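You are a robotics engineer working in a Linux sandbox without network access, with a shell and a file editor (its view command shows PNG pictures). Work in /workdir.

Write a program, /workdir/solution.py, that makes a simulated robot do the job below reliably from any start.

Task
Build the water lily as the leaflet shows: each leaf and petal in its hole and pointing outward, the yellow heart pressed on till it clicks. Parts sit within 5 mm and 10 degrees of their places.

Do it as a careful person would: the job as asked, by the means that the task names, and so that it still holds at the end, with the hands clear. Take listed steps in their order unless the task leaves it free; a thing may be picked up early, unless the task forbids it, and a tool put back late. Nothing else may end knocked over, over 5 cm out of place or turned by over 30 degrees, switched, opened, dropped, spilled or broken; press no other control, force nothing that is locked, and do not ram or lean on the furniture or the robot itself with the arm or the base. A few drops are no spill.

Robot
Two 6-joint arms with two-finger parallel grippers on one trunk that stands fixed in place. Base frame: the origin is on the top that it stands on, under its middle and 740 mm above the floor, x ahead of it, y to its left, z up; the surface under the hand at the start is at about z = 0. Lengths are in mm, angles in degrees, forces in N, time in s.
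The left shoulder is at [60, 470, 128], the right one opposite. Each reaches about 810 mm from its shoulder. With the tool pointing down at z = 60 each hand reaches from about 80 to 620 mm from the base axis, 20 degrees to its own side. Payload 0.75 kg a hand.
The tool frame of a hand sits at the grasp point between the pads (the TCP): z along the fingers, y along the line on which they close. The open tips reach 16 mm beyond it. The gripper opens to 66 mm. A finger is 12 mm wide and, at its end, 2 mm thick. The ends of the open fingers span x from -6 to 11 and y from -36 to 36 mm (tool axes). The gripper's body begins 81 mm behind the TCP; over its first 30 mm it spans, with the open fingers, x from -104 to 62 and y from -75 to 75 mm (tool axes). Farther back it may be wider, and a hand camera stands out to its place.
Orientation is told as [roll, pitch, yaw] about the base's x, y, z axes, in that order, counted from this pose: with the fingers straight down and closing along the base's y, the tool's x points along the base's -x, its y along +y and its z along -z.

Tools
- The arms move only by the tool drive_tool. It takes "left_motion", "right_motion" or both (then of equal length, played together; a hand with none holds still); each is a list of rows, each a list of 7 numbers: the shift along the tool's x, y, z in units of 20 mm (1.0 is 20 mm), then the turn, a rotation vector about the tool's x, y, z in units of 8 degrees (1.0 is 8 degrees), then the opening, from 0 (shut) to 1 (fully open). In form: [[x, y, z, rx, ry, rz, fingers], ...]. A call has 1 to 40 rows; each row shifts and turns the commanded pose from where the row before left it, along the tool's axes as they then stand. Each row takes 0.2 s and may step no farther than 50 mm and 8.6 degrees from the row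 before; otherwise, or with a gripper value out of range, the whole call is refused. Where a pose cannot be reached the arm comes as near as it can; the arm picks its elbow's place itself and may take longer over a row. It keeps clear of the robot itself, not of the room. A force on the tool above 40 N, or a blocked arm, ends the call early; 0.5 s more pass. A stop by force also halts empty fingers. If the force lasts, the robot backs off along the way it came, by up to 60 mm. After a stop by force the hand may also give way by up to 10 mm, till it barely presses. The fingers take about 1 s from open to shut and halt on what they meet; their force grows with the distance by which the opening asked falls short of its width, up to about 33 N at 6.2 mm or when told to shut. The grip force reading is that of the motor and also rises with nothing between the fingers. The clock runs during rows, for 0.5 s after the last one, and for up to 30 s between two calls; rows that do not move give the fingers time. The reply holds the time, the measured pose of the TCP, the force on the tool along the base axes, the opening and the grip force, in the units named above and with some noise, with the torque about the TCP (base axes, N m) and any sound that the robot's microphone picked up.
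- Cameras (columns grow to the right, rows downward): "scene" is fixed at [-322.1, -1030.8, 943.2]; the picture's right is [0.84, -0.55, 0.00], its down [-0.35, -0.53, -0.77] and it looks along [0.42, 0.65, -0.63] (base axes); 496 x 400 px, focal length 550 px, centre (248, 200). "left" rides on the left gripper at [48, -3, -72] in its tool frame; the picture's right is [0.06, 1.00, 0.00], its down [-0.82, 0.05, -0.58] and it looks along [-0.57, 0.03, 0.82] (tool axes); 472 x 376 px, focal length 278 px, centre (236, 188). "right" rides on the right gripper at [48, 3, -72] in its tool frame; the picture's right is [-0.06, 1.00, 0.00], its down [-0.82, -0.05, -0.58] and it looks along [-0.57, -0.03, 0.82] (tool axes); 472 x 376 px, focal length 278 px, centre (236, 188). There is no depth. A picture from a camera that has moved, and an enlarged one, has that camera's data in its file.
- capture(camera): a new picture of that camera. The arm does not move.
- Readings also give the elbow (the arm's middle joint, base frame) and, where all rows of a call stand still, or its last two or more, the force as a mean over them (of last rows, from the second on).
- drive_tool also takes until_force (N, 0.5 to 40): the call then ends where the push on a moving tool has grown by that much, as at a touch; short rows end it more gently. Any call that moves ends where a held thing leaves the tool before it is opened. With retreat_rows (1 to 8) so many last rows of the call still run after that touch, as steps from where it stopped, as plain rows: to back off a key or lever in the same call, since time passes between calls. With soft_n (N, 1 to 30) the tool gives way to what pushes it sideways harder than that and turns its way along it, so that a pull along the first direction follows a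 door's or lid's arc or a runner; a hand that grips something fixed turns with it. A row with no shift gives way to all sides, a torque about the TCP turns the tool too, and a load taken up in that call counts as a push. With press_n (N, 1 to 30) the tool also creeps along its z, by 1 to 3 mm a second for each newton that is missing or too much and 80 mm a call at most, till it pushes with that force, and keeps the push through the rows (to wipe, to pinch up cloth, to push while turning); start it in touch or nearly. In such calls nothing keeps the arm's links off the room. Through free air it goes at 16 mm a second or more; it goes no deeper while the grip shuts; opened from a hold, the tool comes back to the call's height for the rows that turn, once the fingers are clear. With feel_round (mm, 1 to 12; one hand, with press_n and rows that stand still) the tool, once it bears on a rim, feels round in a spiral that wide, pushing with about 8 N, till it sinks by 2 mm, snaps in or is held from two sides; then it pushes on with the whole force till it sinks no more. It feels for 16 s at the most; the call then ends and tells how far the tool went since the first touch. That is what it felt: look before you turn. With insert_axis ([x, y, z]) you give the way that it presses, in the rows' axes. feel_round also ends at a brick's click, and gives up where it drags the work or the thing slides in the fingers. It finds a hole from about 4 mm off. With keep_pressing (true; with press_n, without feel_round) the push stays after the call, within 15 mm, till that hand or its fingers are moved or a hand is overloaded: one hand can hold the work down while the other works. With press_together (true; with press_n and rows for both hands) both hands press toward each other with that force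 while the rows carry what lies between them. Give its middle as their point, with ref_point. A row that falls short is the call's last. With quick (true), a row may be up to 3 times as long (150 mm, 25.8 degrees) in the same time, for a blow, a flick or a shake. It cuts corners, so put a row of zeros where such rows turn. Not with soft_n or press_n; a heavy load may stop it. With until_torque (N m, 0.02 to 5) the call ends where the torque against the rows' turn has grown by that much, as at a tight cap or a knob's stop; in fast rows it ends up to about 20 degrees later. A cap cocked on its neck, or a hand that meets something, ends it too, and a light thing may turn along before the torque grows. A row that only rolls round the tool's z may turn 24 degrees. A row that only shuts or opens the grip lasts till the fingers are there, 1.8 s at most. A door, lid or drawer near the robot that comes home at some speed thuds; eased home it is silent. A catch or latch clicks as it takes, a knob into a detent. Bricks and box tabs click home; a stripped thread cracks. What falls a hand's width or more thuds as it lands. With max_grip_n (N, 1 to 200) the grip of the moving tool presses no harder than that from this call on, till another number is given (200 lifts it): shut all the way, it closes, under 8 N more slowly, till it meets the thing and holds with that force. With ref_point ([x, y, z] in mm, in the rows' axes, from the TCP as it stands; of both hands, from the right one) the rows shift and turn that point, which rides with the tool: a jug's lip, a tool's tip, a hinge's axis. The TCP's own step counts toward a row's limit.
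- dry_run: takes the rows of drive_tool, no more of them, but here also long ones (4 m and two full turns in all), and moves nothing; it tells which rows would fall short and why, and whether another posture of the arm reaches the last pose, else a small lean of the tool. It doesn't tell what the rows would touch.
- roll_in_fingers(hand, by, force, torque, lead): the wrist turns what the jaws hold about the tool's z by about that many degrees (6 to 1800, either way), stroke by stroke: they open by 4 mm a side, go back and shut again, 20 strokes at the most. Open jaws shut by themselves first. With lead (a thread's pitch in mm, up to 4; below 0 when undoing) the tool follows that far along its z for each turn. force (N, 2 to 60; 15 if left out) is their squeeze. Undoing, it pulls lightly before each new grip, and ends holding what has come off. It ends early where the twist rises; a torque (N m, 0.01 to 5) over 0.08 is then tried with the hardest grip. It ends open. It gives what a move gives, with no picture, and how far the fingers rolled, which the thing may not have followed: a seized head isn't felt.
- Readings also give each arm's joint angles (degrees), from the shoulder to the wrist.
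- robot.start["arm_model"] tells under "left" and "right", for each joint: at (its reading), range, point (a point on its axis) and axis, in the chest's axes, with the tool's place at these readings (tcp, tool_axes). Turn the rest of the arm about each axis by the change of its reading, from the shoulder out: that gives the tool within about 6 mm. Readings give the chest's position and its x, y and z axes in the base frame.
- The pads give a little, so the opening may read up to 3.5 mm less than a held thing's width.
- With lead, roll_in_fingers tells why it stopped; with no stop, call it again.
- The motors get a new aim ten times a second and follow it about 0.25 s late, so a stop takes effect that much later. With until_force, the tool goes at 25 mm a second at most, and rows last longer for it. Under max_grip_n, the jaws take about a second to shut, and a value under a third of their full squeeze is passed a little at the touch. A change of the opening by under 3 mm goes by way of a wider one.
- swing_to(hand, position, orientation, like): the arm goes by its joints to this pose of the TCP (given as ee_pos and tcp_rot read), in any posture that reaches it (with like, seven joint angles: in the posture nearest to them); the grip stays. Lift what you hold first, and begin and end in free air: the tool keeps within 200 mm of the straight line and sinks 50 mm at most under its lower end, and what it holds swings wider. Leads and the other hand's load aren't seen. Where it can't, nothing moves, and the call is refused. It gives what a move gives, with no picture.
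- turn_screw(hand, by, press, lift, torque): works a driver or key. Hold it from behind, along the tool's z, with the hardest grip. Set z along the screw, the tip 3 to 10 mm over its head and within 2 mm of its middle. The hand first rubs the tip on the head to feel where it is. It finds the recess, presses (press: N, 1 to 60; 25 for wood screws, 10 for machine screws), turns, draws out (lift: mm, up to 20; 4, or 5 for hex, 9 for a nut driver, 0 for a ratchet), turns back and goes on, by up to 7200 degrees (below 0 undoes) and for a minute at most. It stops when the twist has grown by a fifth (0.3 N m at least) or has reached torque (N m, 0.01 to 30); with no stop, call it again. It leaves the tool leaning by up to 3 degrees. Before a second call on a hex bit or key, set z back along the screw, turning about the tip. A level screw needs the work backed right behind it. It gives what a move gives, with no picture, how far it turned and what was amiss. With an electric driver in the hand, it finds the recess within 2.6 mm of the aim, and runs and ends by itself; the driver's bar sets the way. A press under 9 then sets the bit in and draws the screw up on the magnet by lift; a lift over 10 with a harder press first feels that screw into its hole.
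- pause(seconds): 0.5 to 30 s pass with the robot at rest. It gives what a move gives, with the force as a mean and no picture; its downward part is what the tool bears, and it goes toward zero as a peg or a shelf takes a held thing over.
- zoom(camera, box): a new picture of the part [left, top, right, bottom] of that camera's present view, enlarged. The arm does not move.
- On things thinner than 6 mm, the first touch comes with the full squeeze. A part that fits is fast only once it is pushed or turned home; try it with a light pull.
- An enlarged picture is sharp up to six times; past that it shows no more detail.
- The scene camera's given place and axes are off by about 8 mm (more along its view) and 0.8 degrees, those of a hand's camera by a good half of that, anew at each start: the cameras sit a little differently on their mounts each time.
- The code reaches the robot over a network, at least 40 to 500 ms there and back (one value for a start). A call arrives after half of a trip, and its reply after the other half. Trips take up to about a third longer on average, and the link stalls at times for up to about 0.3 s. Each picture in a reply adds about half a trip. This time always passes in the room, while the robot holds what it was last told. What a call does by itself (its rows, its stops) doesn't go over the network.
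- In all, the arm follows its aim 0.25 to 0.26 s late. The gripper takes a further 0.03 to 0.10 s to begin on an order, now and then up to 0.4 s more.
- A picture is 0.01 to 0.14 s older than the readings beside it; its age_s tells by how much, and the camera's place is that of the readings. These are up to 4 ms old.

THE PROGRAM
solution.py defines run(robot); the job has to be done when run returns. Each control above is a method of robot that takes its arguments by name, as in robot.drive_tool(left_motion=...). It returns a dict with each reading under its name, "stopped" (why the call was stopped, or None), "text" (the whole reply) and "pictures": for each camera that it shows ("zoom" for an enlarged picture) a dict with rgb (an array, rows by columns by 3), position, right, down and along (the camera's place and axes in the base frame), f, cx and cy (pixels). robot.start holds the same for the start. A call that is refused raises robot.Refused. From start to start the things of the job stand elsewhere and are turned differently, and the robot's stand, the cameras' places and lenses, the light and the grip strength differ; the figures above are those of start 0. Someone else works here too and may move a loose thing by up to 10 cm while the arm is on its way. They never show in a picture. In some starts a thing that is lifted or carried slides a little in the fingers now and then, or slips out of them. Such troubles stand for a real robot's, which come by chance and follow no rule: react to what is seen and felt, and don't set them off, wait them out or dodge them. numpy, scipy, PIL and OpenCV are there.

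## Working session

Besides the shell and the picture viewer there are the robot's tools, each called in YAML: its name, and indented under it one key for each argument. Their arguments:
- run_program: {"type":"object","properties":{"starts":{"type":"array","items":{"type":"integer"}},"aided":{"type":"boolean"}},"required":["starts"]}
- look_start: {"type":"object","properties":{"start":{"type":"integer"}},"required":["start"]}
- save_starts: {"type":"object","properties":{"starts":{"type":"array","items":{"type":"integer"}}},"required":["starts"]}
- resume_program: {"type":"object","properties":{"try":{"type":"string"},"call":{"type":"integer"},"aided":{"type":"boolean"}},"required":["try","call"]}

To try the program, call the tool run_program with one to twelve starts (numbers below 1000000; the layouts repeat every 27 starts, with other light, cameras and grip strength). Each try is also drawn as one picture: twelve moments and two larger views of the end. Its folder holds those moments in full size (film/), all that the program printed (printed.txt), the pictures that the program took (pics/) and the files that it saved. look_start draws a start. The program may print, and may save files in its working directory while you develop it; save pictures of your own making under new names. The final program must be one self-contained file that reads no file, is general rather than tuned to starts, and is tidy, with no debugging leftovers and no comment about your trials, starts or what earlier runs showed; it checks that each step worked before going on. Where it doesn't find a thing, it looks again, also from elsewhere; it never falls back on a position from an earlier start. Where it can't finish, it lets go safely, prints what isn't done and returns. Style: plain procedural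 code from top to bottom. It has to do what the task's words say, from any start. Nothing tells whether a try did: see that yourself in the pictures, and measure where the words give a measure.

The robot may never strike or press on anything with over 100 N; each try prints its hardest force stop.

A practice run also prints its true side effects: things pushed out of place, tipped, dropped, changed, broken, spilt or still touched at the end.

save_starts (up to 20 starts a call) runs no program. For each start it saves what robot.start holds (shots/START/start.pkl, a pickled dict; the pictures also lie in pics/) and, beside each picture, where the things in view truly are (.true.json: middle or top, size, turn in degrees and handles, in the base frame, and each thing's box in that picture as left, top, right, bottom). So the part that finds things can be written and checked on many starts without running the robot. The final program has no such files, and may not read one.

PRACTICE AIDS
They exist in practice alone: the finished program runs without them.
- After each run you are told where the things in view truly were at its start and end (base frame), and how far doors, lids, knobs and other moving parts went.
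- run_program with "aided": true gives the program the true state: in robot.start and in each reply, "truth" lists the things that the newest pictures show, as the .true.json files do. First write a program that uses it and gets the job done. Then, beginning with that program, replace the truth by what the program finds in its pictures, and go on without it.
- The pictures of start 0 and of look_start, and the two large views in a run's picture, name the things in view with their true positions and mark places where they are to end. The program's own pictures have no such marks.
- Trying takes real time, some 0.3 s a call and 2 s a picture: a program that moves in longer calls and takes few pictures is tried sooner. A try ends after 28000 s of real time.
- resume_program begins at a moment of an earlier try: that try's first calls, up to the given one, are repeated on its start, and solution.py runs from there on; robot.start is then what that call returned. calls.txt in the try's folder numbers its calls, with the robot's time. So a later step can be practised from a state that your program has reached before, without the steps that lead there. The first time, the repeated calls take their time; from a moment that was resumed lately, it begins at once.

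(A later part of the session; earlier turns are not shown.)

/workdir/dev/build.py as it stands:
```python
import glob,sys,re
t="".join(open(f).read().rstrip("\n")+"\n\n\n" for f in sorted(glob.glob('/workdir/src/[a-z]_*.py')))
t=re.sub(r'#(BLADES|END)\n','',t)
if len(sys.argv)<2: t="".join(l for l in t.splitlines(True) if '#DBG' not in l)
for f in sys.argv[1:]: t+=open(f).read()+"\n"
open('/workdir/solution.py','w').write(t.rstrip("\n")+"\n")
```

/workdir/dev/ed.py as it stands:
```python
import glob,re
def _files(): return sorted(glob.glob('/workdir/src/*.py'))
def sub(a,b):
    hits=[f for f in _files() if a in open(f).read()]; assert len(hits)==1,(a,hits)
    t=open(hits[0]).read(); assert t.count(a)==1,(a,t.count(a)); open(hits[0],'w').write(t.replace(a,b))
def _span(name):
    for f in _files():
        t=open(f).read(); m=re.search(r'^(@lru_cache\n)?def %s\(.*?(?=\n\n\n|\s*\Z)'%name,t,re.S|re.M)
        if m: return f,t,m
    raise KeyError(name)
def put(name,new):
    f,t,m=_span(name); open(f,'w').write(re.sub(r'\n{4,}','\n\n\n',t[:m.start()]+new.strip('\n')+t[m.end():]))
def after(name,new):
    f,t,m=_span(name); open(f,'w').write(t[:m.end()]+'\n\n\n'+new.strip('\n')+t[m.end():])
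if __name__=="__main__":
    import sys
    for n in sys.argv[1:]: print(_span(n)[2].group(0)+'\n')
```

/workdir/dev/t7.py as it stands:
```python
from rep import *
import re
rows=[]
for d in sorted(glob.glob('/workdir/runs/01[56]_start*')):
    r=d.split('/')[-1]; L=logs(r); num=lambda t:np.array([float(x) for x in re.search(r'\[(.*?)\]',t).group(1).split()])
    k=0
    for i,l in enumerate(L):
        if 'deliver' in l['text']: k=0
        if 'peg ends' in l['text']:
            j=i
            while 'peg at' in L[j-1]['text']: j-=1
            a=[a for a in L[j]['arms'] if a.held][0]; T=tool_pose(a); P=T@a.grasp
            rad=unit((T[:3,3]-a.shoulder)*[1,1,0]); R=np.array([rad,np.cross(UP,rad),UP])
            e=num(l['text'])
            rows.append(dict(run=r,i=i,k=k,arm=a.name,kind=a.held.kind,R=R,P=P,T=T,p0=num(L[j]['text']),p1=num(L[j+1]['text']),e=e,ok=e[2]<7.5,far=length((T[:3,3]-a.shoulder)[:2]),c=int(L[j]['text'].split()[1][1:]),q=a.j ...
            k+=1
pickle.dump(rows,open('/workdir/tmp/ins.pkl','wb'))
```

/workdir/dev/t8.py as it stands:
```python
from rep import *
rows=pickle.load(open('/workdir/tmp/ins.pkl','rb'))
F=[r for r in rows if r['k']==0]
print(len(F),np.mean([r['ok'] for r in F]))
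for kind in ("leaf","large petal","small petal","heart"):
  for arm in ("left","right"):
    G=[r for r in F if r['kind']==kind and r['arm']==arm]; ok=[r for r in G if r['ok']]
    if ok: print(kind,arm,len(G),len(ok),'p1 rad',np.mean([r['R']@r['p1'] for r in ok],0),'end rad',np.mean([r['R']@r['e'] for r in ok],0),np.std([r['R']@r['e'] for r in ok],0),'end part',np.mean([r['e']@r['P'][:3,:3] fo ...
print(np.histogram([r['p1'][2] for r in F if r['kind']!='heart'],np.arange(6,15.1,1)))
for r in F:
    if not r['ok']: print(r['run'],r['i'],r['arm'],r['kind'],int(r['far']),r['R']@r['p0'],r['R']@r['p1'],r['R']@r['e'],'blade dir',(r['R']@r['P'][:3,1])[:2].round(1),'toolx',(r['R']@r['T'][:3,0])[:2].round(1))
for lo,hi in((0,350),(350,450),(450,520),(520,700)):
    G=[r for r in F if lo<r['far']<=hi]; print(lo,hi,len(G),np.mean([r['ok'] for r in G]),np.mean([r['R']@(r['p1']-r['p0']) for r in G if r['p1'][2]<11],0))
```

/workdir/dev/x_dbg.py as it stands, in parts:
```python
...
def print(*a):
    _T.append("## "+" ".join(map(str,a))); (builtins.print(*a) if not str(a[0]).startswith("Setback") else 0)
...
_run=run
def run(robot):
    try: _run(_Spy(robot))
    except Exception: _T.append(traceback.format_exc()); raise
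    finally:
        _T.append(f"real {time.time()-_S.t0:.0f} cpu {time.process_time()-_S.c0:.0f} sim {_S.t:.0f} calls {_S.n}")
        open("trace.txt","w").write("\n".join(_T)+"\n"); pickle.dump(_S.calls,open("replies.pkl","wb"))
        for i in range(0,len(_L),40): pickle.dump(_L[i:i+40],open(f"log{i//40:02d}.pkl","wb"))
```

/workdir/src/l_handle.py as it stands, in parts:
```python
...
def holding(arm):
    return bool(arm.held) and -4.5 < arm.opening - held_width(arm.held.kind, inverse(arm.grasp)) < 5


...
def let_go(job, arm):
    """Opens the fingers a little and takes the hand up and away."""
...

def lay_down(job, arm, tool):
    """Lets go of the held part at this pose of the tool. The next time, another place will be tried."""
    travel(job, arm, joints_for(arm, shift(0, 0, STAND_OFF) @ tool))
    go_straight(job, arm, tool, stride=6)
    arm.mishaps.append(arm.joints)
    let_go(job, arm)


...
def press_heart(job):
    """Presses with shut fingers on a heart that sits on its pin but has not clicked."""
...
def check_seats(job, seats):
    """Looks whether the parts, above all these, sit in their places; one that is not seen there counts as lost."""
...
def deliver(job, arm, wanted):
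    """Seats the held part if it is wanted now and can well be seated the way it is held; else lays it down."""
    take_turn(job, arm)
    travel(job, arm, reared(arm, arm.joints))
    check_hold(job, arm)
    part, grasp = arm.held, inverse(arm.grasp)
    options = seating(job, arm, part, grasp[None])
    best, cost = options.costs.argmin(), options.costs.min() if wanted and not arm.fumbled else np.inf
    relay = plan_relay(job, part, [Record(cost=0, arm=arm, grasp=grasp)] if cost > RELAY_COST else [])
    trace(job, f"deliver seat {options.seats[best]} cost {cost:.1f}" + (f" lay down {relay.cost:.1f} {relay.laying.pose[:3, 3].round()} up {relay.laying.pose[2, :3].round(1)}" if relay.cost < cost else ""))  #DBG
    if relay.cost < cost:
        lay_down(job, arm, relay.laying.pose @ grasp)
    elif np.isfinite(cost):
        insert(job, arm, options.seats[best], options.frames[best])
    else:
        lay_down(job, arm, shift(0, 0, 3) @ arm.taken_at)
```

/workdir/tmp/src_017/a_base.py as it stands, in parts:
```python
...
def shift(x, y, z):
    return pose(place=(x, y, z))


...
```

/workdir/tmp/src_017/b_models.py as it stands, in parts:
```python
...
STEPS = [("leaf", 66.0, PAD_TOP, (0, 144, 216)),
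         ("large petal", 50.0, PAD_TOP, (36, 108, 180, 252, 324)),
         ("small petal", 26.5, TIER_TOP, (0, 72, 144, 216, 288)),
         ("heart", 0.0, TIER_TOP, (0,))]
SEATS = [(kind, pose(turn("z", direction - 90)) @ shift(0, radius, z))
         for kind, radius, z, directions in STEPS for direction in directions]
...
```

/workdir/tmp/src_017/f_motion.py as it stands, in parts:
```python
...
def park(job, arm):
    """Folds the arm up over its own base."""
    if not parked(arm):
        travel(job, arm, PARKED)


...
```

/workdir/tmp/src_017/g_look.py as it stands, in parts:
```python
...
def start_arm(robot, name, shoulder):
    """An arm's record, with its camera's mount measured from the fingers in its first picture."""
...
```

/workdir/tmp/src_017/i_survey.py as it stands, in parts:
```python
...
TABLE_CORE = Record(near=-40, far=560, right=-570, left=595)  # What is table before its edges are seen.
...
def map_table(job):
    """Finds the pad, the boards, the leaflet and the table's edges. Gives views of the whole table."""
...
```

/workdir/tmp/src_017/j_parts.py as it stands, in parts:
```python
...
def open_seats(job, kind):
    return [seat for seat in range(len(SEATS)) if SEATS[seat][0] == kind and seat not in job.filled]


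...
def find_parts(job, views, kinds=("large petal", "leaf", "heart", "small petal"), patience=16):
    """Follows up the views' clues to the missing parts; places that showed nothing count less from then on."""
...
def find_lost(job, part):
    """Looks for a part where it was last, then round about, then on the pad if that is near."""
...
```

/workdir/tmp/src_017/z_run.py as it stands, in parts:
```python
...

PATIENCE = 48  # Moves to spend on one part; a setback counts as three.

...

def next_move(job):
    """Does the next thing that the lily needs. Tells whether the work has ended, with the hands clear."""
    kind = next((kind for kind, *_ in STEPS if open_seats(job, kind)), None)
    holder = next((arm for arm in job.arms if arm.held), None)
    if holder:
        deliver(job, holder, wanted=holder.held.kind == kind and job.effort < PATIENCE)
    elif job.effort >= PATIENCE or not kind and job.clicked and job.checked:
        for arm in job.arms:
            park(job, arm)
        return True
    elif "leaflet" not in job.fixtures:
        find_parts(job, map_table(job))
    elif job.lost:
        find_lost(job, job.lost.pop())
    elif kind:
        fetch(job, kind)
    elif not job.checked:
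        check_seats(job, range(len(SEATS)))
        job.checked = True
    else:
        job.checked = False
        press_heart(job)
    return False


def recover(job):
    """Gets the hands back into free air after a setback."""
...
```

run_program:
  starts: [1910,1940,1968,1996,2024,2029,2073,2088,2124,2155,2162,2202]

```text
start 1910: the program ran to its end; ended at 1331 s after 613 calls; force stops 0; side effects: none; picture: runs/017_start1910/film.png
truly, at the start (base frame, mm): lily pad middle [345.0, 145.0, 23.0], turned -179.0 degrees; lily leaf middle [99.0, -158.0, 5.0], turned 35.0 degrees; lily leaf middle [300.0, -213.0, 20.0], turned -127.0 degrees; lily leaf middle [440.0, -261.0, 5.0], turned -48.0 degrees; large petal middle [386.0, 529.0, 8.0], turned -31.0 degrees; large petal middle [102.0, 140.0, 3.0], turned 91.0 degrees; large petal middle [298.0, 455.0, 18.0], turned -90.0 degrees; large petal middle [164.0, 220.0, 3.0], turned -95.0 degrees; large petal middle [260.0, 493.0, 11.0], turned -105.0 degrees; small petal middle [181.0, -315.0, 5.0], turned -139.0 degrees; small petal middle [415.0, -32.0, 4.0], turned 154.0 degrees; small petal middle [148.0, 50.0, 4.0], turned 100.0 degrees; small petal middle [177.0, -66.0, 8.0], turned -113.0 degrees; small petal middle [259.0, -312.0, 8.0], turned -51.0 degrees; lily heart middle [330.0, -20.0, 18.0], turned -146.0 degrees; leaf board middle [295.0, -195.0, 12.0], turned -90.0 degrees
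truly, at the end (base frame, mm): lily pad middle [343.0, 147.0, 23.0], turned -179.0 degrees; lily leaf middle [341.0, 240.0, 20.0], turned 1.0 degrees; lily leaf middle [290.0, 70.0, 20.0], turned 145.0 degrees; lily leaf middle [399.0, 72.0, 20.0], turned -143.0 degrees; large petal middle [298.0, 207.0, 28.0], turned 37.0 degrees; large petal middle [415.0, 125.0, 28.0], turned -107.0 degrees; large petal middle [272.0, 122.0, 28.0], turned 109.0 degrees; large petal middle [344.0, 72.0, 28.0], turned -179.0 degrees; large petal middle [386.0, 208.0, 28.0], turned -35.0 degrees; small petal middle [304.0, 158.0, 48.0], turned 73.0 degrees; small petal middle [368.0, 114.0, 48.0], turned -143.0 degrees; small petal middle [382.0, 160.0, 48.0], turned -71.0 degrees; small petal middle [319.0, 113.0, 48.0], turned 145.0 degrees; small petal middle [342.0, 187.0, 48.0], turned 1.0 degrees; lily heart middle [343.0, 147.0, 51.0], turned 28.0 degrees; petal board middle [299.0, 410.0, 12.0], turned -85.0 degrees
The water lily is built.

start 1940: the program ran to its end; ended at 1321 s after 556 calls; force stops 0; side effects: none; picture: runs/017_start1940/film.png
truly, at the start (base frame, mm): lily pad middle [191.0, 113.0, 23.0], turned 167.0 degrees; lily leaf middle [409.0, -27.0, 5.0], turned 93.0 degrees; lily leaf middle [168.0, -109.0, 5.0], turned -70.0 degrees; lily leaf middle [371.0, 94.0, 5.0], turned 91.0 degrees; large petal middle [238.0, 520.0, 8.0], turned 12.0 degrees; large petal middle [439.0, 192.0, 3.0], turned -20.0 degrees; large petal middle [494.0, 329.0, 3.0], turned -91.0 degrees; large petal middle [399.0, 443.0, 11.0], turned -126.0 degrees; large petal middle [356.0, 364.0, 11.0], turned 91.0 degrees; small petal middle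 [272.0, -48.0, 4.0], turned -59.0 degrees; small petal middle [189.0, -300.0, 4.0], turned -159.0 degrees; small petal middle [328.0, -174.0, 12.0], turned 40.0 degrees; small petal middle [389.0, -346.0, 4.0], turned 125.0 degrees; small petal middle [392.0, -79.0, 9.0], turned -2.0 degrees; lily heart middle [80.0, 316.0, 18.0], turned 160.0 degrees; leaf board middle [345.0, -195.0, 12.0], turned -90.0 degrees
truly, at the end (base frame, mm): lily pad middle [190.0, 114.0, 23.0], turned 167.0 degrees; lily leaf middle [120.0, 52.0, 20.0], turned 131.0 degrees; lily leaf middle [226.0, 28.0, 20.0], turned -157.0 degrees; lily leaf middle [211.0, 204.0, 20.0], turned -13.0 degrees; large petal middle [160.0, 183.0, 28.0], turned 23.0 degrees; large petal middle [173.0, 40.0, 28.0], turned 167.0 degrees; large petal middle [247.0, 163.0, 28.0], turned -49.0 degrees; large petal middle [115.0, 107.0, 28.0], turned 95.0 degrees; large petal middle [254.0, 74.0, 28.0], turned -121.0 degrees; small petal middle [199.0, 154.0, 48.0], turned -13.0 degrees; small petal middle [159.0, 87.0, 48.0], turned 132.0 degrees; small petal middle [155.0, 134.0, 48.0], turned 59.0 degrees; small petal middle [231.0, 117.0, 48.0], turned -85.0 degrees; small petal middle [206.0, 76.0, 48.0], turned -157.0 degrees; lily heart middle [190.0, 114.0, 51.0], turned -44.0 degrees; petal board middle [345.0, 375.0, 12.0], turned -90.0 degrees
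The water lily is built.

start 1968: the program ran to its end; ended at 1574 s after 676 calls; force stops 0; side effects: none; picture: runs/017_start1968/film.png
truly, at the start (base frame, mm): lily pad middle [377.0, 78.0, 23.0], turned -73.0 degrees; lily leaf middle [268.0, -288.0, 15.0], turned 30.0 degrees; lily leaf middle [201.0, -68.0, 5.0], turned -5.0 degrees; lily leaf middle [438.0, -84.0, 5.0], turned -15.0 degrees; large petal middle [225.0, 400.0, 14.0], turned 24.0 degrees; large petal middle [343.0, 280.0, 15.0], turned 21.0 degrees; large petal middle [482.0, 264.0, 3.0], turned -7.0 degrees; large petal middle [187.0, 108.0, 3.0], turned -87.0 degrees; large petal middle [158.0, 206.0, 3.0], turned 148.0 degrees; small petal middle [413.0, -390.0, 8.0], turned -8.0 degrees; small petal middle [227.0, -421.0, 4.0], turned -137.0 degrees; small petal middle [217.0, -329.0, 14.0], turned -58.0 degrees; small petal middle [145.0, -175.0, 4.0], turned 127.0 degrees; small petal middle [329.0, -95.0, 4.0], turned 80.0 degrees; lily heart middle [573.0, 300.0, 18.0], turned -90.0 degrees; leaf board middle [329.0, -268.0, 12.0], turned -88.0 degrees
truly, at the end (base frame, mm): lily pad middle [372.0, 84.0, 23.0], turned -73.0 degrees; lily leaf middle [284.0, 56.0, 20.0], turned 107.0 degrees; lily leaf middle [428.0, 159.0, 20.0], turned -37.0 degrees; lily leaf middle [461.0, 54.0, 20.0], turned -109.0 degrees; large petal middle [374.0, 159.0, 28.0], turned -1.0 degrees; large petal middle [301.0, 108.0, 28.0], turned 71.0 degrees; large petal middle [328.0, 24.0, 28.0], turned 143.0 degrees; large petal middle [444.0, 107.0, 28.0], turned -73.0 degrees; large petal middle [416.0, 23.0, 28.0], turned -145.0 degrees; small petal middle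 [397.0, 117.0, 48.0], turned -37.0 degrees; small petal middle [411.0, 71.0, 48.0], turned -109.0 degrees; small petal middle [349.0, 117.0, 48.0], turned 35.0 degrees; small petal middle [372.0, 43.0, 48.0], turned 180.0 degrees; small petal middle [334.0, 72.0, 48.0], turned 108.0 degrees; lily heart middle [372.0, 84.0, 51.0], turned -13.0 degrees; petal board middle [330.0, 338.0, 12.0], turned -89.0 degrees
The water lily is built.

start 1996: the program ran to its end; ended at 1467 s after 652 calls; force stops 0; side effects: none; picture: runs/017_start1996/film.png
truly, at the start (base frame, mm): lily pad middle [388.0, 10.0, 23.0], turned -79.0 degrees; lily leaf middle [162.0, -228.0, 5.0], turned -133.0 degrees; lily leaf middle [502.0, -240.0, 5.0], turned -7.0 degrees; lily leaf middle [208.0, -220.0, 16.0], turned -81.0 degrees; large petal middle [141.0, 85.0, 3.0], turned 146.0 degrees; large petal middle [271.0, 396.0, 8.0], turned -58.0 degrees; large petal middle [21.0, 216.0, 3.0], turned 83.0 degrees; large petal middle [294.0, 194.0, 11.0], turned 0.0 degrees; large petal middle [467.0, 392.0, 8.0], turned -94.0 degrees; small petal middle [208.0, -122.0, 4.0], turned 88.0 degrees; small petal middle [198.0, -398.0, 4.0], turned 90.0 degrees; small petal middle [456.0, -133.0, 4.0], turned -91.0 degrees; small petal middle [454.0, -317.0, 9.0], turned -80.0 degrees; small petal middle [256.0, -507.0, 4.0], turned 152.0 degrees; lily heart middle [239.0, 86.0, 18.0], turned -75.0 degrees; leaf board middle [345.0, -295.0, 12.0], turned -90.0 degrees
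truly, at the end (base frame, mm): lily pad middle [388.0, 13.0, 23.0], turned -80.0 degrees; lily leaf middle [453.0, 80.0, 20.0], turned -44.0 degrees; lily leaf middle [296.0, -3.0, 20.0], turned 100.0 degrees; lily leaf middle [472.0, -28.0, 20.0], turned -116.0 degrees; large petal middle [336.0, -41.0, 28.0], turned 136.0 degrees; large petal middle [398.0, 87.0, 28.0], turned -8.0 degrees; large petal middle [423.0, -53.0, 28.0], turned -152.0 degrees; large petal middle [320.0, 46.0, 28.0], turned 64.0 degrees; large petal middle [462.0, 26.0, 28.0], turned -80.0 degrees; small petal middle [416.0, 42.0, 48.0], turned -44.0 degrees; small petal middle [348.0, 6.0, 48.0], turned 100.0 degrees; small petal middle [382.0, -28.0, 48.0], turned 173.0 degrees; small petal middle [369.0, 49.0, 48.0], turned 28.0 degrees; small petal middle [425.0, -5.0, 48.0], turned -116.0 degrees; lily heart middle [388.0, 13.0, 51.0], turned 179.0 degrees; leaf board middle [345.0, -295.0, 12.0], turned -90.0 degrees
The water lily is built.

start 2024: the program ran to its end; ended at 1603 s after 671 calls; force stops 0; side effects: none; picture: runs/017_start2024/film.png
truly, at the start (base frame, mm): lily pad middle [351.0, 87.0, 23.0], turned -83.0 degrees; lily leaf middle [300.0, -235.0, 13.0], turned 171.0 degrees; lily leaf middle [432.0, -169.0, 8.0], turned 89.0 degrees; lily leaf middle [542.0, -370.0, 5.0], turned 175.0 degrees; large petal middle [248.0, 458.0, 17.0], turned -177.0 degrees; large petal middle [499.0, 220.0, 3.0], turned -88.0 degrees; large petal middle [134.0, 324.0, 3.0], turned 9.0 degrees; large petal middle [302.0, 347.0, 11.0], turned -149.0 degrees; large petal middle [144.0, 199.0, 3.0], turned 39.0 degrees; small petal middle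 [182.0, -249.0, 4.0], turned 128.0 degrees; small petal middle [209.0, -329.0, 4.0], turned 68.0 degrees; small petal middle [212.0, -181.0, 14.0], turned -10.0 degrees; small petal middle [174.0, -60.0, 4.0], turned 146.0 degrees; small petal middle [425.0, -35.0, 4.0], turned -59.0 degrees; lily heart middle [331.0, 596.0, 12.0], turned -27.0 degrees; leaf board middle [345.0, -195.0, 12.0], turned -90.0 degrees
truly, at the end (base frame, mm): lily pad middle [348.0, 88.0, 23.0], turned -82.0 degrees; lily leaf middle [416.0, 152.0, 20.0], turned -46.0 degrees; lily leaf middle [256.0, 76.0, 20.0], turned 98.0 degrees; lily leaf middle [430.0, 44.0, 20.0], turned -118.0 degrees; large petal middle [362.0, 162.0, 28.0], turned -10.0 degrees; large petal middle [423.0, 98.0, 28.0], turned -82.0 degrees; large petal middle [282.0, 124.0, 28.0], turned 62.0 degrees; large petal middle [294.0, 37.0, 28.0], turned 134.0 degrees; large petal middle [381.0, 21.0, 28.0], turned -154.0 degrees; small petal middle [384.0, 69.0, 48.0], turned -119.0 degrees; small petal middle [308.0, 83.0, 48.0], turned 97.0 degrees; small petal middle [331.0, 125.0, 48.0], turned 26.0 degrees; small petal middle [378.0, 117.0, 48.0], turned -46.0 degrees; small petal middle [341.0, 48.0, 48.0], turned 169.0 degrees; lily heart middle [348.0, 88.0, 51.0], turned -118.0 degrees; petal board middle [345.0, 375.0, 12.0], turned -90.0 degrees
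The water lily is built.

start 2029: the program ran to its end; ended at 1609 s after 637 calls; force stops 0; side effects: none; picture: runs/017_start2029/film.png
truly, at the start (base frame, mm): lily pad middle [375.0, 144.0, 23.0], turned 99.0 degrees; lily leaf middle [427.0, -352.0, 5.0], turned -6.0 degrees; lily leaf middle [438.0, -151.0, 13.0], turned 7.0 degrees; lily leaf middle [264.0, -381.0, 5.0], turned 120.0 degrees; large petal middle [412.0, 475.0, 11.0], turned 93.0 degrees; large petal middle [66.0, 338.0, 3.0], turned 100.0 degrees; large petal middle [273.0, 282.0, 18.0], turned 72.0 degrees; large petal middle [309.0, 371.0, 11.0], turned 149.0 degrees; large petal middle [417.0, -9.0, 3.0], turned 103.0 degrees; small petal middle [182.0, 177.0, 4.0], turned 24.0 degrees; small petal middle [458.0, -60.0, 4.0], turned 46.0 degrees; small petal middle [229.0, -55.0, 8.0], turned -166.0 degrees; small petal middle [175.0, -291.0, 4.0], turned 75.0 degrees; small petal middle [300.0, -66.0, 9.0], turned 30.0 degrees; leaf board middle [345.0, -195.0, 12.0], turned -90.0 degrees; petal board middle [345.0, 375.0, 12.0], turned -90.0 degrees
truly, at the end (base frame, mm): lily pad middle [372.0, 147.0, 23.0], turned 100.0 degrees; lily leaf middle [307.0, 80.0, 20.0], turned 136.0 degrees; lily leaf middle [289.0, 188.0, 20.0], turned 64.0 degrees; lily leaf middle [464.0, 163.0, 20.0], turned -80.0 degrees; large petal middle [337.0, 214.0, 28.0], turned 28.0 degrees; large petal middle [440.0, 114.0, 28.0], turned -116.0 degrees; large petal middle [425.0, 201.0, 28.0], turned -44.0 degrees; large petal middle [298.0, 134.0, 28.0], turned 100.0 degrees; large petal middle [361.0, 73.0, 28.0], turned 172.0 degrees; small petal middle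 [343.0, 118.0, 48.0], turned 136.0 degrees; small petal middle [378.0, 188.0, 48.0], turned -8.0 degrees; small petal middle [392.0, 110.0, 47.0], turned -152.0 degrees; small petal middle [335.0, 165.0, 48.0], turned 64.0 degrees; small petal middle [413.0, 154.0, 48.0], turned -81.0 degrees; lily heart middle [372.0, 147.0, 51.0], turned -62.0 degrees; petal board middle [345.0, 375.0, 12.0], turned -90.0 degrees
The water lily is built.

start 2073: the program ran to its end; ended at 1500 s after 653 calls; force stops 0; side effects: none; picture: runs/017_start2073/film.png
truly, at the start (base frame, mm): lily pad middle [352.0, 150.0, 23.0], turned 96.0 degrees; lily leaf middle [253.0, -288.0, 5.0], turned -34.0 degrees; lily leaf middle [122.0, -19.0, 5.0], turned -61.0 degrees; lily leaf middle [383.0, 21.0, 19.0], turned 88.0 degrees; large petal middle [426.0, 391.0, 14.0], turned 96.0 degrees; large petal middle [187.0, 385.0, 3.0], turned 177.0 degrees; large petal middle [388.0, 309.0, 3.0], turned 0.0 degrees; large petal middle [202.0, 485.0, 3.0], turned -122.0 degrees; small petal middle [214.0, 14.0, 9.0], turned 110.0 degrees; small petal middle [185.0, 139.0, 4.0], turned 17.0 degrees; small petal middle [293.0, -64.0, 12.0], turned 6.0 degrees; small petal middle [389.0, -250.0, 4.0], turned -109.0 degrees; small petal middle [273.0, 53.0, 12.0], turned -96.0 degrees; lily heart middle [256.0, 280.0, 18.0], turned -99.0 degrees; leaf board middle [336.0, -91.0, 12.0], turned -89.0 degrees; lily leaflet middle [625.0, 161.0, 133.0], turned -91.0 degrees
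truly, at the end (base frame, mm): lily pad middle [351.0, 150.0, 23.0], turned 97.0 degrees; lily leaf middle [270.0, 196.0, 20.0], turned 61.0 degrees; lily leaf middle [443.0, 161.0, 20.0], turned -83.0 degrees; lily leaf middle [282.0, 87.0, 20.0], turned 133.0 degrees; large petal middle [276.0, 142.0, 28.0], turned 97.0 degrees; large petal middle [416.0, 113.0, 28.0], turned -119.0 degrees; large petal middle [406.0, 201.0, 28.0], turned -47.0 degrees; large petal middle [336.0, 76.0, 28.0], turned 169.0 degrees; large petal middle [319.0, 218.0, 28.0], turned 25.0 degrees; small petal middle [368.0, 113.0, 48.0], turned -155.0 degrees; small petal middle [321.0, 122.0, 48.0], turned 133.0 degrees; small petal middle [392.0, 155.0, 48.0], turned -84.0 degrees; small petal middle [316.0, 170.0, 48.0], turned 61.0 degrees; small petal middle [359.0, 191.0, 47.0], turned -11.0 degrees; lily heart middle [351.0, 150.0, 51.0], turned 178.0 degrees; petal board middle [378.0, 518.0, 12.0], turned -97.0 degrees
The water lily is built.

start 2088: the program ran to its end; ended at 1982 s after 786 calls; force stops 0; side effects: none; picture: runs/017_start2088/film.png
truly, at the start (base frame, mm): lily pad middle [305.0, 140.0, 23.0], turned -89.0 degrees; lily leaf middle [163.0, 179.0, 5.0], turned 27.0 degrees; lily leaf middle [344.0, -259.0, 10.0], turned 149.0 degrees; lily leaf middle [317.0, -155.0, 24.0], turned 8.0 degrees; large petal middle [169.0, 575.0, 3.0], turned 6.0 degrees; large petal middle [183.0, 376.0, 8.0], turned 101.0 degrees; large petal middle [117.0, 293.0, 3.0], turned 56.0 degrees; large petal middle [311.0, 591.0, 3.0], turned -173.0 degrees; large petal middle [389.0, 287.0, 7.0], turned 51.0 degrees; small petal middle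 [265.0, -33.0, 8.0], turned 171.0 degrees; small petal middle [380.0, -18.0, 9.0], turned -40.0 degrees; small petal middle [192.0, 38.0, 4.0], turned -148.0 degrees; small petal middle [281.0, -324.0, 4.0], turned -74.0 degrees; small petal middle [163.0, -236.0, 8.0], turned -113.0 degrees; lily heart middle [416.0, 57.0, 18.0], turned 177.0 degrees; leaf board middle [295.0, -145.0, 12.0], turned -90.0 degrees
truly, at the end (base frame, mm): lily pad middle [303.0, 143.0, 23.0], turned -89.0 degrees; lily leaf middle [378.0, 199.0, 20.0], turned -53.0 degrees; lily leaf middle [210.0, 141.0, 20.0], turned 91.0 degrees; lily leaf middle [380.0, 89.0, 20.0], turned -125.0 degrees; large petal middle [328.0, 72.0, 28.0], turned -161.0 degrees; large petal middle [242.0, 186.0, 28.0], turned 55.0 degrees; large petal middle [378.0, 144.0, 28.0], turned -89.0 degrees; large petal middle [243.0, 97.0, 28.0], turned 127.0 degrees; large petal middle [325.0, 215.0, 28.0], turned -17.0 degrees; small petal middle [337.0, 119.0, 48.0], turned -125.0 degrees; small petal middle [336.0, 167.0, 48.0], turned -53.0 degrees; small petal middle [262.0, 142.0, 48.0], turned 91.0 degrees; small petal middle [292.0, 103.0, 48.0], turned 164.0 degrees; small petal middle [290.0, 181.0, 48.0], turned 19.0 degrees; lily heart middle [303.0, 143.0, 51.0], turned 26.0 degrees; petal board middle [295.0, 425.0, 12.0], turned -90.0 degrees
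The water lily is built.

start 2124: the program ran to its end; ended at 1523 s after 647 calls; force stops 0; side effects: none; picture: runs/017_start2124/film.png
truly, at the start (base frame, mm): lily pad middle [329.0, 229.0, 23.0], turned -90.0 degrees; lily leaf middle [187.0, 282.0, 5.0], turned 61.0 degrees; lily leaf middle [128.0, -38.0, 5.0], turned -78.0 degrees; lily leaf middle [449.0, -125.0, 10.0], turned -59.0 degrees; large petal middle [474.0, 564.0, 8.0], turned -107.0 degrees; large petal middle [301.0, 391.0, 11.0], turned 38.0 degrees; large petal middle [559.0, 457.0, 3.0], turned -4.0 degrees; large petal middle [109.0, 591.0, 3.0], turned 116.0 degrees; large petal middle [184.0, 382.0, 3.0], turned -163.0 degrees; small petal middle [172.0, 210.0, 4.0], turned 14.0 degrees; small petal middle [172.0, 93.0, 4.0], turned 32.0 degrees; small petal middle [179.0, -229.0, 4.0], turned 93.0 degrees; small petal middle [380.0, -251.0, 4.0], turned 11.0 degrees; small petal middle [328.0, -253.0, 4.0], turned -84.0 degrees; lily heart middle [346.0, 507.0, 26.0], turned -87.0 degrees; leaf board middle [350.0, -95.0, 12.0], turned -88.0 degrees
truly, at the end (base frame, mm): lily pad middle [329.0, 230.0, 23.0], turned -89.0 degrees; lily leaf middle [405.0, 176.0, 20.0], turned -125.0 degrees; lily leaf middle [236.0, 229.0, 20.0], turned 91.0 degrees; lily leaf middle [404.0, 286.0, 20.0], turned -53.0 degrees; large petal middle [353.0, 159.0, 28.0], turned -161.0 degrees; large petal middle [269.0, 185.0, 28.0], turned 127.0 degrees; large petal middle [404.0, 231.0, 28.0], turned -89.0 degrees; large petal middle [351.0, 302.0, 28.0], turned -17.0 degrees; large petal middle [267.0, 273.0, 28.0], turned 55.0 degrees; small petal middle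 [362.0, 255.0, 48.0], turned -53.0 degrees; small petal middle [288.0, 229.0, 48.0], turned 92.0 degrees; small petal middle [317.0, 191.0, 48.0], turned 163.0 degrees; small petal middle [362.0, 206.0, 48.0], turned -125.0 degrees; small petal middle [316.0, 269.0, 48.0], turned 19.0 degrees; lily heart middle [329.0, 230.0, 51.0], turned -97.0 degrees; petal board middle [345.0, 475.0, 12.0], turned -90.0 degrees
The water lily is built.

start 2155: the program ran to its end; ended at 1531 s after 632 calls; force stops 0; side effects: none; picture: runs/017_start2155/film.png
truly, at the start (base frame, mm): lily pad middle [383.0, 116.0, 23.0], turned -176.0 degrees; lily leaf middle [192.0, -322.0, 5.0], turned -23.0 degrees; lily leaf middle [248.0, 92.0, 5.0], turned 0.0 degrees; lily leaf middle [184.0, -77.0, 5.0], turned -25.0 degrees; large petal middle [145.0, 158.0, 3.0], turned 96.0 degrees; large petal middle [90.0, 323.0, 3.0], turned 73.0 degrees; large petal middle [183.0, -4.0, 3.0], turned -101.0 degrees; large petal middle [381.0, 393.0, 18.0], turned 43.0 degrees; large petal middle [241.0, 510.0, 3.0], turned 92.0 degrees; small petal middle [491.0, -104.0, 4.0], turned -163.0 degrees; small petal middle [470.0, -232.0, 6.0], turned 178.0 degrees; small petal middle [326.0, -151.0, 12.0], turned -26.0 degrees; small petal middle [281.0, -70.0, 8.0], turned 101.0 degrees; lily heart middle [414.0, 509.0, 18.0], turned -14.0 degrees; leaf board middle [345.0, -195.0, 12.0], turned -90.0 degrees; lily leaflet middle [623.0, 100.0, 133.0], turned -89.0 degrees
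truly, at the end (base frame, mm): lily pad middle [378.0, 121.0, 23.0], turned -176.0 degrees; lily leaf middle [438.0, 50.0, 20.0], turned -140.0 degrees; lily leaf middle [329.0, 42.0, 20.0], turned 148.0 degrees; lily leaf middle [371.0, 214.0, 20.0], turned 4.0 degrees; large petal middle [451.0, 103.0, 28.0], turned -104.0 degrees; large petal middle [329.0, 178.0, 28.0], turned 40.0 degrees; large petal middle [384.0, 46.0, 28.0], turned -176.0 degrees; large petal middle [309.0, 93.0, 28.0], turned 112.0 degrees; large petal middle [417.0, 185.0, 28.0], turned -32.0 degrees; small petal middle [416.0, 137.0, 48.0], turned -68.0 degrees; small petal middle [357.0, 86.0, 48.0], turned 150.0 degrees; small petal middle [405.0, 90.0, 48.0], turned -140.0 degrees; small petal middle [338.0, 130.0, 48.0], turned 76.0 degrees; small petal middle [375.0, 162.0, 48.0], turned 5.0 degrees; lily heart middle [378.0, 121.0, 51.0], turned 113.0 degrees; petal board middle [345.0, 375.0, 12.0], turned -90.0 degrees
The water lily is built.

start 2162: the program ran to its end; ended at 1408 s after 603 calls; force stops 0; side effects: none; picture: runs/017_start2162/film.png
truly, at the start (base frame, mm): lily pad middle [193.0, 40.0, 23.0], turned -178.0 degrees; lily leaf middle [255.0, -85.0, 10.0], turned -20.0 degrees; lily leaf middle [80.0, -103.0, 5.0], turned 32.0 degrees; lily leaf middle [409.0, 61.0, 5.0], turned 144.0 degrees; large petal middle [265.0, 440.0, 11.0], turned 96.0 degrees; large petal middle [313.0, 220.0, 3.0], turned 102.0 degrees; large petal middle [400.0, 321.0, 14.0], turned -41.0 degrees; large petal middle [403.0, 412.0, 8.0], turned -84.0 degrees; large petal middle [166.0, 172.0, 3.0], turned -98.0 degrees; small petal middle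 [450.0, -88.0, 4.0], turned -67.0 degrees; small petal middle [299.0, -322.0, 9.0], turned -157.0 degrees; small petal middle [447.0, -289.0, 4.0], turned -115.0 degrees; small petal middle [176.0, -198.0, 8.0], turned -13.0 degrees; small petal middle [334.0, -296.0, 20.0], turned 96.0 degrees; lily heart middle [350.0, 144.0, 18.0], turned -18.0 degrees; leaf board middle [295.0, -195.0, 12.0], turned -90.0 degrees
truly, at the end (base frame, mm): lily pad middle [192.0, 40.0, 23.0], turned -178.0 degrees; lily leaf middle [249.0, -33.0, 20.0], turned -142.0 degrees; lily leaf middle [140.0, -37.0, 20.0], turned 146.0 degrees; lily leaf middle [188.0, 133.0, 20.0], turned 2.0 degrees; large petal middle [234.0, 102.0, 28.0], turned -34.0 degrees; large petal middle [264.0, 20.0, 28.0], turned -106.0 degrees; large petal middle [195.0, -35.0, 28.0], turned -178.0 degrees; large petal middle [121.0, 14.0, 28.0], turned 110.0 degrees; large petal middle [145.0, 99.0, 28.0], turned 38.0 degrees; small petal middle [169.0, 6.0, 48.0], turned 146.0 degrees; small petal middle [153.0, 51.0, 48.0], turned 74.0 degrees; small petal middle [217.0, 8.0, 48.0], turned -142.0 degrees; small petal middle [230.0, 54.0, 48.0], turned -69.0 degrees; small petal middle [190.0, 81.0, 48.0], turned 2.0 degrees; lily heart middle [192.0, 40.0, 51.0], turned 17.0 degrees; petal board middle [295.0, 375.0, 12.0], turned -90.0 degrees
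The water lily is built.

start 2202: the program ran to its end; ended at 1673 s after 731 calls; force stops 0; side effects: none; picture: runs/017_start2202/film.png
truly, at the start (base frame, mm): lily pad middle [212.0, 70.0, 23.0], turned -14.0 degrees; lily leaf middle [364.0, 110.0, 5.0], turned -2.0 degrees; lily leaf middle [494.0, -125.0, 16.0], turned 118.0 degrees; lily leaf middle [459.0, -229.0, 13.0], turned 8.0 degrees; large petal middle [464.0, 324.0, 11.0], turned -29.0 degrees; large petal middle [175.0, 343.0, 3.0], turned 41.0 degrees; large petal middle [476.0, 127.0, 3.0], turned -42.0 degrees; large petal middle [289.0, 251.0, 9.0], turned 32.0 degrees; small petal middle [362.0, -147.0, 19.0], turned -154.0 degrees; small petal middle [313.0, -227.0, 22.0], turned 157.0 degrees; small petal middle [157.0, -113.0, 4.0], turned 60.0 degrees; small petal middle [168.0, -294.0, 4.0], turned 60.0 degrees; small petal middle [431.0, 16.0, 4.0], turned -58.0 degrees; lily heart middle [379.0, 489.0, 26.0], turned -162.0 degrees; leaf board middle [361.0, -208.0, 12.0], turned -87.0 degrees; lily leaflet middle [631.0, 44.0, 133.0], turned -92.0 degrees
truly, at the end (base frame, mm): lily pad middle [210.0, 71.0, 23.0], turned -13.0 degrees; lily leaf middle [280.0, 132.0, 20.0], turned -49.0 degrees; lily leaf middle [190.0, -20.0, 20.0], turned 167.0 degrees; lily leaf middle [174.0, 157.0, 20.0], turned 23.0 degrees; large petal middle [154.0, 21.0, 28.0], turned 131.0 degrees; large petal middle [241.0, 2.0, 28.0], turned -157.0 degrees; large petal middle [146.0, 109.0, 28.0], turned 59.0 degrees; large petal middle [285.0, 78.0, 28.0], turned -85.0 degrees; large petal middle [227.0, 144.0, 28.0], turned -13.0 degrees; small petal middle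 [194.0, 109.0, 48.0], turned 24.0 degrees; small petal middle [170.0, 67.0, 48.0], turned 95.0 degrees; small petal middle [201.0, 31.0, 48.0], turned 168.0 degrees; small petal middle [241.0, 98.0, 48.0], turned -49.0 degrees; small petal middle [245.0, 50.0, 48.0], turned -120.0 degrees; lily heart middle [210.0, 71.0, 51.0], turned 87.0 degrees; petal board middle [385.0, 372.0, 12.0], turned -86.0 degrees
The water lily is built.
```

```bash
cd /workdir/runs; for d in 017_start*; do echo "== $d  picks $(grep -c PICK $d/trace.txt) lay $(grep -c 'lay down' $d/trace.txt) ins $(grep -c 'peg ends' $d/trace.txt)"; grep -E "Setback|thud|INJECT|GONE" $d/trace.txt | cut -c1-110; done; cd ../dev; sed -i 's/01\[56\]_start/017_start/' t7.py; python t7.py; python t8.py | grep -v "^leaf\|^large\|^small\|^heart" | cut -c1-170
```

```text
== 017_start1910  picks 18 lay 4 ins 14
== 017_start1940  picks 16 lay 2 ins 14
== 017_start1968  picks 21 lay 6 ins 14
## Setback: a small petal is not seen where it was.
== 017_start1996  picks 19 lay 5 ins 15
== 017_start2024  picks 21 lay 6 ins 14
## Setback: a small petal is not seen where it was.
272 c577 t1356 INJECT peg grasp
333 c670 t1594 seated 13 GONE 0.97/50 [-0. -0. 4.4 0.1 -0. -0. ]
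== 017_start2029  picks 19 lay 5 ins 14
== 017_start2073  picks 21 lay 7 ins 14
47 c132 t365 INJECT peg grasp
== 017_start2088  picks 23 lay 9 ins 14
111 c283 t814 INJECT peg grasp
== 017_start2124  picks 20 lay 6 ins 14
== 017_start2155  picks 19 lay 5 ins 14
== 017_start2162  picks 18 lay 4 ins 14
== 017_start2202  picks 23 lay 8 ins 14
## Setback: the right arm stopped in row 8 (right hand): the held thing left the tool; the commanded pose is n
69 c184 t492 INJECT peg grasp
101 c257 t665 INJECT peg grasp
## Setback: the right arm stopped in row 22 (right hand): the held thing left the tool; the commanded pose is 
293 c660 t1508 INJECT peg grasp
168 0.9940476190476191
(array([ 4, 19, 53, 44, 14, 11,  7,  3,  0]), array([ 6.,  7.,  8.,  9., 10., 11., 12., 13., 14., 15.]))
017_start1996 148 left large petal 593 [ 0.31 -0.25 16.5 ] [ 1.22 -0.1  16.9 ] [ 2.94  0.42 12.4 ] blade dir [0.5 0.9] toolx [-0.5 -0.8]
0 350 7 1.0 [ 0.25  0.16 -6.33]
350 450 69 1.0 [ 0.43  0.01 -6.65]
450 520 52 1.0 [ 0.22 -0.12 -6.59]
520 700 39 0.9743589743589743 [ 0.11  0.09 -6.74]
```

```bash
cd /workdir/runs; for f in $(grep -l "held thing left" 01[2-7]_start*/trace.txt); do echo == $f; grep -E "PICK|INJECT|check hold|deliver|held thing left|thud" $f | grep -B4 -A1 "held thing left" | cut -c1-118; done 2>&1 | tail -75; echo; grep -A7 "INJECT peg" 017_start{2024,2073,2088}/trace.txt | grep -E "hold|deliver|inspect" | cut -c1-130
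```

```text
315 c685 t1658 deliver seat 11 cost 1.6
316 c687 t1663 check hold 0.88/37 [ 0. -0. 0.2 -0.2 -0.1 -0. ]
318 c689 t1667 check hold 0.94/37 [ 0. 0. 0.2 0. -0.1 -0. ]
325 c700 t1688 PICK heart left [394. 193. 1.] tilt 1 cost 0.0 lean 0 camera side 0.0
## Setback: the left arm stopped in row 8 (left hand): the held thing left the tool; the commanded pose is now the mea
333 c726 t1738 PICK heart left [472. 142. 32.] tilt 138 cost 24.2 lean 105 camera side 0.0
== 012_start3/trace.txt
155 c334 t810 deliver seat 6 cost 2.3
156 c336 t816 check hold 0.93/30 [ 0.1 -0.4 -1.1 -2.1 0.2 -0.1]
158 c338 t820 check hold 0.87/30 [-0.1 0. -0.1 0. 0.2 -0. ]
165 c347 t838 PICK large petal left [292. 495. 20.] tilt 47 cost 3.4 lean 32 camera side -0.8
## Setback: the left arm stopped in row 8 (left hand): the held thing left the tool; the commanded pose is now the mea
171 c367 t880 PICK large petal left [279. 485. 20.] tilt 46 cost 5.0 lean 22 camera side -0.9
== 013_start13/trace.txt
44 c130 t366 PICK leaf right [ 300. -473. 14.] tilt 20 cost 0.4 lean 4 x
48 c142 t395 check hold 0.83/28 [ 0.1 -0. 0.2 -0.2 0. -0.2]
49 c142 t395 deliver seat 1 cost 0.1
   c143 note: ['thud']
## Setback: the right arm stopped in row 11 (right hand): the held thing left the tool; the commanded pose is now the 
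56 c160 t428 PICK leaf right [ 80. -210. 14.] tilt 20 cost 0.4 lean 4 x
## Setback: the right arm stopped in row 8 (right hand): the held thing left the tool; the commanded pose is now the m
62 c179 t465 PICK leaf right [ 237. -182. 21.] tilt 27 cost 0.7 lean 9 x
== 014_start21/trace.txt
50 c150 t408 deliver seat 0 cost 0.0
51 c152 t416 check hold 0.85/28 [-0. 0. -0.1 -0. 0. 0.1]
53 c154 t420 check hold 0.87/28 [ 0. -0.1 0.1 -0.1 0. -0.2]
60 c165 t439 PICK leaf left [101. -35. 14.] tilt 20 cost 0.6 lean 1 x
## Setback: the left arm stopped in row 8 (left hand): the held thing left the tool; the commanded pose is now the mea
66 c183 t470 PICK leaf left [123. -31. 13.] tilt 19 cost 1.1 lean 4 x
== 014_start3/trace.txt
194 c424 t1032 PICK large petal left [148. 281. 13.] tilt 40 cost 2.5 lean 27 x
198 c436 t1058 check hold 0.89/28 [-0.4 0.3 0.4 0. 0.2 -0.1]
199 c436 t1058 deliver seat 6 cost 4.1
   c437 note: ['thud']
## Setback: the left arm stopped in row 14 (left hand): the held thing left the tool; the commanded pose is now the me
205 c453 t1097 PICK large petal left [292. 494. 21.] tilt 47 cost 4.1 lean 32 x
== 015_start9/trace.txt
193 c420 t1037 PICK large petal left [157. 554. 12.] tilt 39 cost 17.5 lean 0 y
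197 c432 t1067 check hold 0.87/43 [-0. -0.1 -0.3 -0.2 -0.2 -0.2]
198 c432 t1067 deliver seat 6 cost inf lay down 9.8 [130. 200. 14.] up [ 0. -0.5 0.9]
   c433 note: ['thud']
## Setback: the left arm stopped in row 38 (left hand): the held thing left the tool; the commanded pose is now the me
204 c446 t1100 PICK large petal left [263. 261. 8.] tilt 88 cost 42.1 lean 90 z
== 016_start1140/trace.txt
237 c526 t1222 deliver seat 11 cost 2.9
238 c528 t1230 check hold 0.96/29 [-0. 0.1 -0.1 0.1 -0.1 0.1]
240 c530 t1233 check hold 0.95/29 [-0. -0.1 0. 0.1 -0. 0. ]
247 c540 t1250 PICK small petal right [ 184. -292. 11.] tilt 60 cost 10.7 lean 61 x
## Setback: the right arm stopped in row 9 (right hand): the held thing left the tool; the commanded pose is now the m
253 c558 t1289 PICK small petal right [ 300. -391. 16.] tilt 146 cost 33.3 lean 171 x
== 016_start1338/trace.txt
91 c245 t745 PICK leaf right [ 132. -203. 9.] tilt 91 cost 21.5 lean 70 y
95 c257 t782 check hold slid 0.77/39 [ 3.8 0. -0.2 0.5 -0.5 0.6]
96 c257 t782 deliver seat 2 cost inf lay down 12.9 [ 329. -457. 14.] up [-0.1 -0.3 0.9]
   c258 note: ['thud']
## Setback: the right arm stopped in row 26 (right hand): the held thing left the tool; the commanded pose is now the 
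99 c265 t807 PICK leaf right [ 373. -459. 16.] tilt 174 cost 27.0 lean 119 x
--
283 c634 t1742 check hold 0.89/31 [ 0. 0.1 -0.2 0.3 -0.1 0. ]
290 c645 t1764 PICK small petal right [ 326. -236. 17.] tilt 79 cost 43.1 lean 90 z
294 c658 t1795 check hold 0.76/50 [ 0.2 -0.6 0.1 -0.1 0.2 -0.4]
295 c658 t1795 deliver seat 12 cost inf lay down 18.3 [ 202. -400. 21.] up [-0.3 -0.8 0.5]
## Setback: the right arm stopped in row 1 (right hand): the held thing left the tool; the commanded pose is now the m
300 c677 t1846 PICK small petal right [ 219. -320. 7.] tilt 90 cost 40.3 lean 32 x
== 017_start2202/trace.txt
47 c136 t398 PICK leaf right [ 458. -255. 22.] tilt 20 cost 1.0 lean 19 x
## Setback: the right arm stopped in row 8 (right hand): the held thing left the tool; the commanded pose is now the m
53 c153 t439 PICK leaf left [359. 84. 13.] tilt 20 cost 1.1 lean 4 x
--
262 c586 t1378 check hold 0.85/28 [-0. -0.1 -0. -0.2 -0. -0. ]
269 c600 t1401 PICK small petal right [409. 5. 10.] tilt 60 cost 10.7 lean 71 x
273 c614 t1426 check hold 0.89/48 [-0.2 0.3 -0. -0. -0.2 0.3]
274 c614 t1426 deliver seat 9 cost inf lay down 10.6 [ 404. -393. 11.] up [ 0. -0.9 0.5]
## Setback: the right arm stopped in row 22 (right hand): the held thing left the tool; the commanded pose is now the 
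277 c624 t1449 PICK small petal right [ 413. -387. 10.] tilt 60 cost 3.4 lean 16 x

017_start2024/trace.txt-276 c588 t1390 check hold slid 0.64/13 [ 1.1 -0. 0.4 -0.1 2.4 -0.1]
017_start2024/trace.txt-277 c588 t1390 deliver seat 12 cost inf lay down 27.6 [122. 261. 33.] up [-0.6 -0.8 0.2]
017_start2024/trace.txt-278 c595 t1414 inspect small petal 0.76/57 [ 93. 281. 3.] tilt 90
017_start2024/trace.txt-279 c597 t1417 inspect small petal 0.75/121 [ 94. 280. 6.] tilt 91
017_start2073/trace.txt-51 c148 t405 check hold 0.84/56 [-0. -0. -0.4 -0.2 -0.3 -0.2]
017_start2073/trace.txt-52 c148 t405 deliver seat 8 cost inf lay down 36.4 [ 172. -236. 44.] up [ 0.5 -0.8 -0.3]
017_start2073/trace.txt-53 c155 t430 inspect small petal 0.84/69 [ 146. -255. 8.] tilt 91
017_start2073/trace.txt-54 c157 t435 inspect small petal 0.74/119 [ 147. -255. 8.] tilt 91
017_start2088/trace.txt-115 c295 t843 check hold 0.82/31 [ 0.3 0.2 0. -0.1 0.7 0. ]
017_start2088/trace.txt-116 c295 t843 deliver seat 1 cost inf lay down 27.6 [354. 643. 21.] up [-0.7 -0.3 0.6]
017_start2088/trace.txt-117 c302 t871 inspect leaf 0.69/66 [372. 625. 4.] tilt 91
017_start2088/trace.txt-118 c304 t876 inspect leaf 0.61/149 [372. 626. 8.] tilt 90
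```

```bash
cd /workdir/dev; python - <<'E'
from ed import *
put("next_move",'''
def built(job):
    return len(job.filled) == len(SEATS) and job.clicked and job.checked


def next_move(job):
    """Does the next thing that the lily needs."""
    kind = next((kind for kind, *_ in STEPS if open_seats(job, kind)), None)
    holder = next((arm for arm in job.arms if arm.held), None)
    if holder:
        deliver(job, holder, wanted=holder.held.kind == kind)
    elif "leaflet" not in job.fixtures:
        find_parts(job, map_table(job))
    elif job.lost:
        find_lost(job, job.lost.pop())
    elif kind:
        fetch(job, kind)
    elif not job.checked:
        check_seats(job, range(len(SEATS)))
        job.checked = True
    else:
        job.checked = False
        press_heart(job)
''')
put("report",'''
def withdraw(job):
    """Lays back what a hand still holds, and parks both arms."""
    for arm in sorted(job.arms, key=lambda arm: bool(arm.held)):
        for _ in range(3):
            with suppress(Setback, job.robot.Refused):
                if holding(arm):
                    put_back(job, arm)
                let_go(job, arm)
                park(job, arm)
                break


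def report(job):
    undone = [f"{len(open_seats(job, kind))} x {kind} not in place" for kind, *_ in STEPS if open_seats(job, kind)]
    if not job.clicked:
        undone.append("the heart has not clicked")
    if not job.checked:
        undone.append("the last look at the whole lily is missing")
    print("Not done: " + ", ".join(undone) + "." if undone else "The water lily is built.")
''')
put("run",'''
def run(robot):
    arms = [start_arm(robot, "left", (60, 470, 128)), start_arm(robot, "right", (60, -470, 128))]
    job = Record(robot=robot, arms=arms, table=TABLE_CORE, fixtures={}, marks={}, sightings=[], misfit=0.0,
                 parts=[], lost=[], blanks=[], tries=[], filled=set(), effort=0, clicked=False, checked=False)
    upset, most_filled = True, 0
    while job.effort < PATIENCE and not built(job):
        try:
            if upset:
                recover(job)
            upset = False
            next_move(job)
        except (Setback, robot.Refused, ValueError, cv2.error) as setback:
            print(f"Setback: {setback}.")
            upset = True
            for arm in arms:
                arm.mishaps.append(arm.joints)
        job.effort += 3 if upset else 1
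        if len(job.filled) > most_filled:
            most_filled, job.effort, job.tries = len(job.filled), 0, []
            for arm in arms:
                arm.mishaps = []
    withdraw(job)
    report(job)
''')
sub("PATIENCE = 48","PATIENCE = 56")
after("lay_down",'''
def put_back(job, arm):
    lay_down(job, arm, shift(0, 0, 3) @ arm.taken_at)
''')
sub('''    else:
        lay_down(job, arm, shift(0, 0, 3) @ arm.taken_at)''','''    else:
        put_back(job, arm)''')
E
cat > x_giveup.py <<'E'
_f=fetch
def fetch(job,kind):
    _f(job,kind); job.effort=PATIENCE
E
python build.py x_dbg.py x_giveup.py; cd ..; python -c "import solution; print('ok')"
```

```text
ok
```

run_program:
  starts: [5]

```text
start 5: the program ran to its end; ended at 412 s after 145 calls; force stops 0; side effects: none; picture: runs/018_start5/film.png
truly, at the start (base frame, mm): lily pad middle [239.0, -3.0, 23.0], turned -142.0 degrees; lily leaf middle [216.0, -461.0, 5.0], turned 84.0 degrees; lily leaf middle [377.0, -343.0, 20.0], turned 83.0 degrees; lily leaf middle [585.0, -290.0, 5.0], turned 170.0 degrees; large petal middle [310.0, 156.0, 8.0], turned -163.0 degrees; large petal middle [95.0, 227.0, 3.0], turned -42.0 degrees; large petal middle [416.0, 410.0, 4.0], turned -74.0 degrees; large petal middle [435.0, 176.0, 7.0], turned 71.0 degrees; large petal middle [330.0, 424.0, 3.0], turned -101.0 degrees; small petal middle [274.0, -156.0, 4.0], turned 92.0 degrees; small petal middle [425.0, -147.0, 8.0], turned 161.0 degrees; small petal middle [196.0, -337.0, 4.0], turned -156.0 degrees; small petal middle [411.0, -231.0, 12.0], turned -19.0 degrees; small petal middle [393.0, -417.0, 8.0], turned -42.0 degrees; lily heart middle [329.0, 251.0, 26.0],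 turned -15.0 degrees; petal board middle [345.0, 275.0, 12.0], turned -90.0 degrees
truly, at the end (base frame, mm): lily pad middle [239.0, -3.0, 23.0], turned -142.0 degrees; lily leaf middle [216.0, -461.0, 5.0], turned 84.0 degrees; lily leaf middle [377.0, -343.0, 20.0], turned 83.0 degrees; lily leaf middle [585.0, -290.0, 5.0], turned 170.0 degrees; large petal middle [310.0, 156.0, 8.0], turned -163.0 degrees; large petal middle [95.0, 227.0, 3.0], turned -42.0 degrees; large petal middle [416.0, 410.0, 4.0], turned -74.0 degrees; large petal middle [435.0, 176.0, 7.0], turned 71.0 degrees; large petal middle [330.0, 424.0, 3.0], turned -101.0 degrees; small petal middle [274.0, -156.0, 4.0], turned 92.0 degrees; small petal middle [425.0, -147.0, 8.0], turned 161.0 degrees; small petal middle [196.0, -337.0, 4.0], turned -156.0 degrees; small petal middle [411.0, -231.0, 12.0], turned -19.0 degrees; small petal middle [393.0, -417.0, 8.0], turned -42.0 degrees; lily heart middle [329.0, 251.0, 26.0], turned -15.0 degrees; leaf board middle [345.0, -295.0, 12.0], turned -90.0 degrees
Not done: 3 x leaf not in place, 5 x large petal not in place, 5 x small petal not in place, 1 x heart not in place, the heart has not clicked, the last look at the whole lily is missing.
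```

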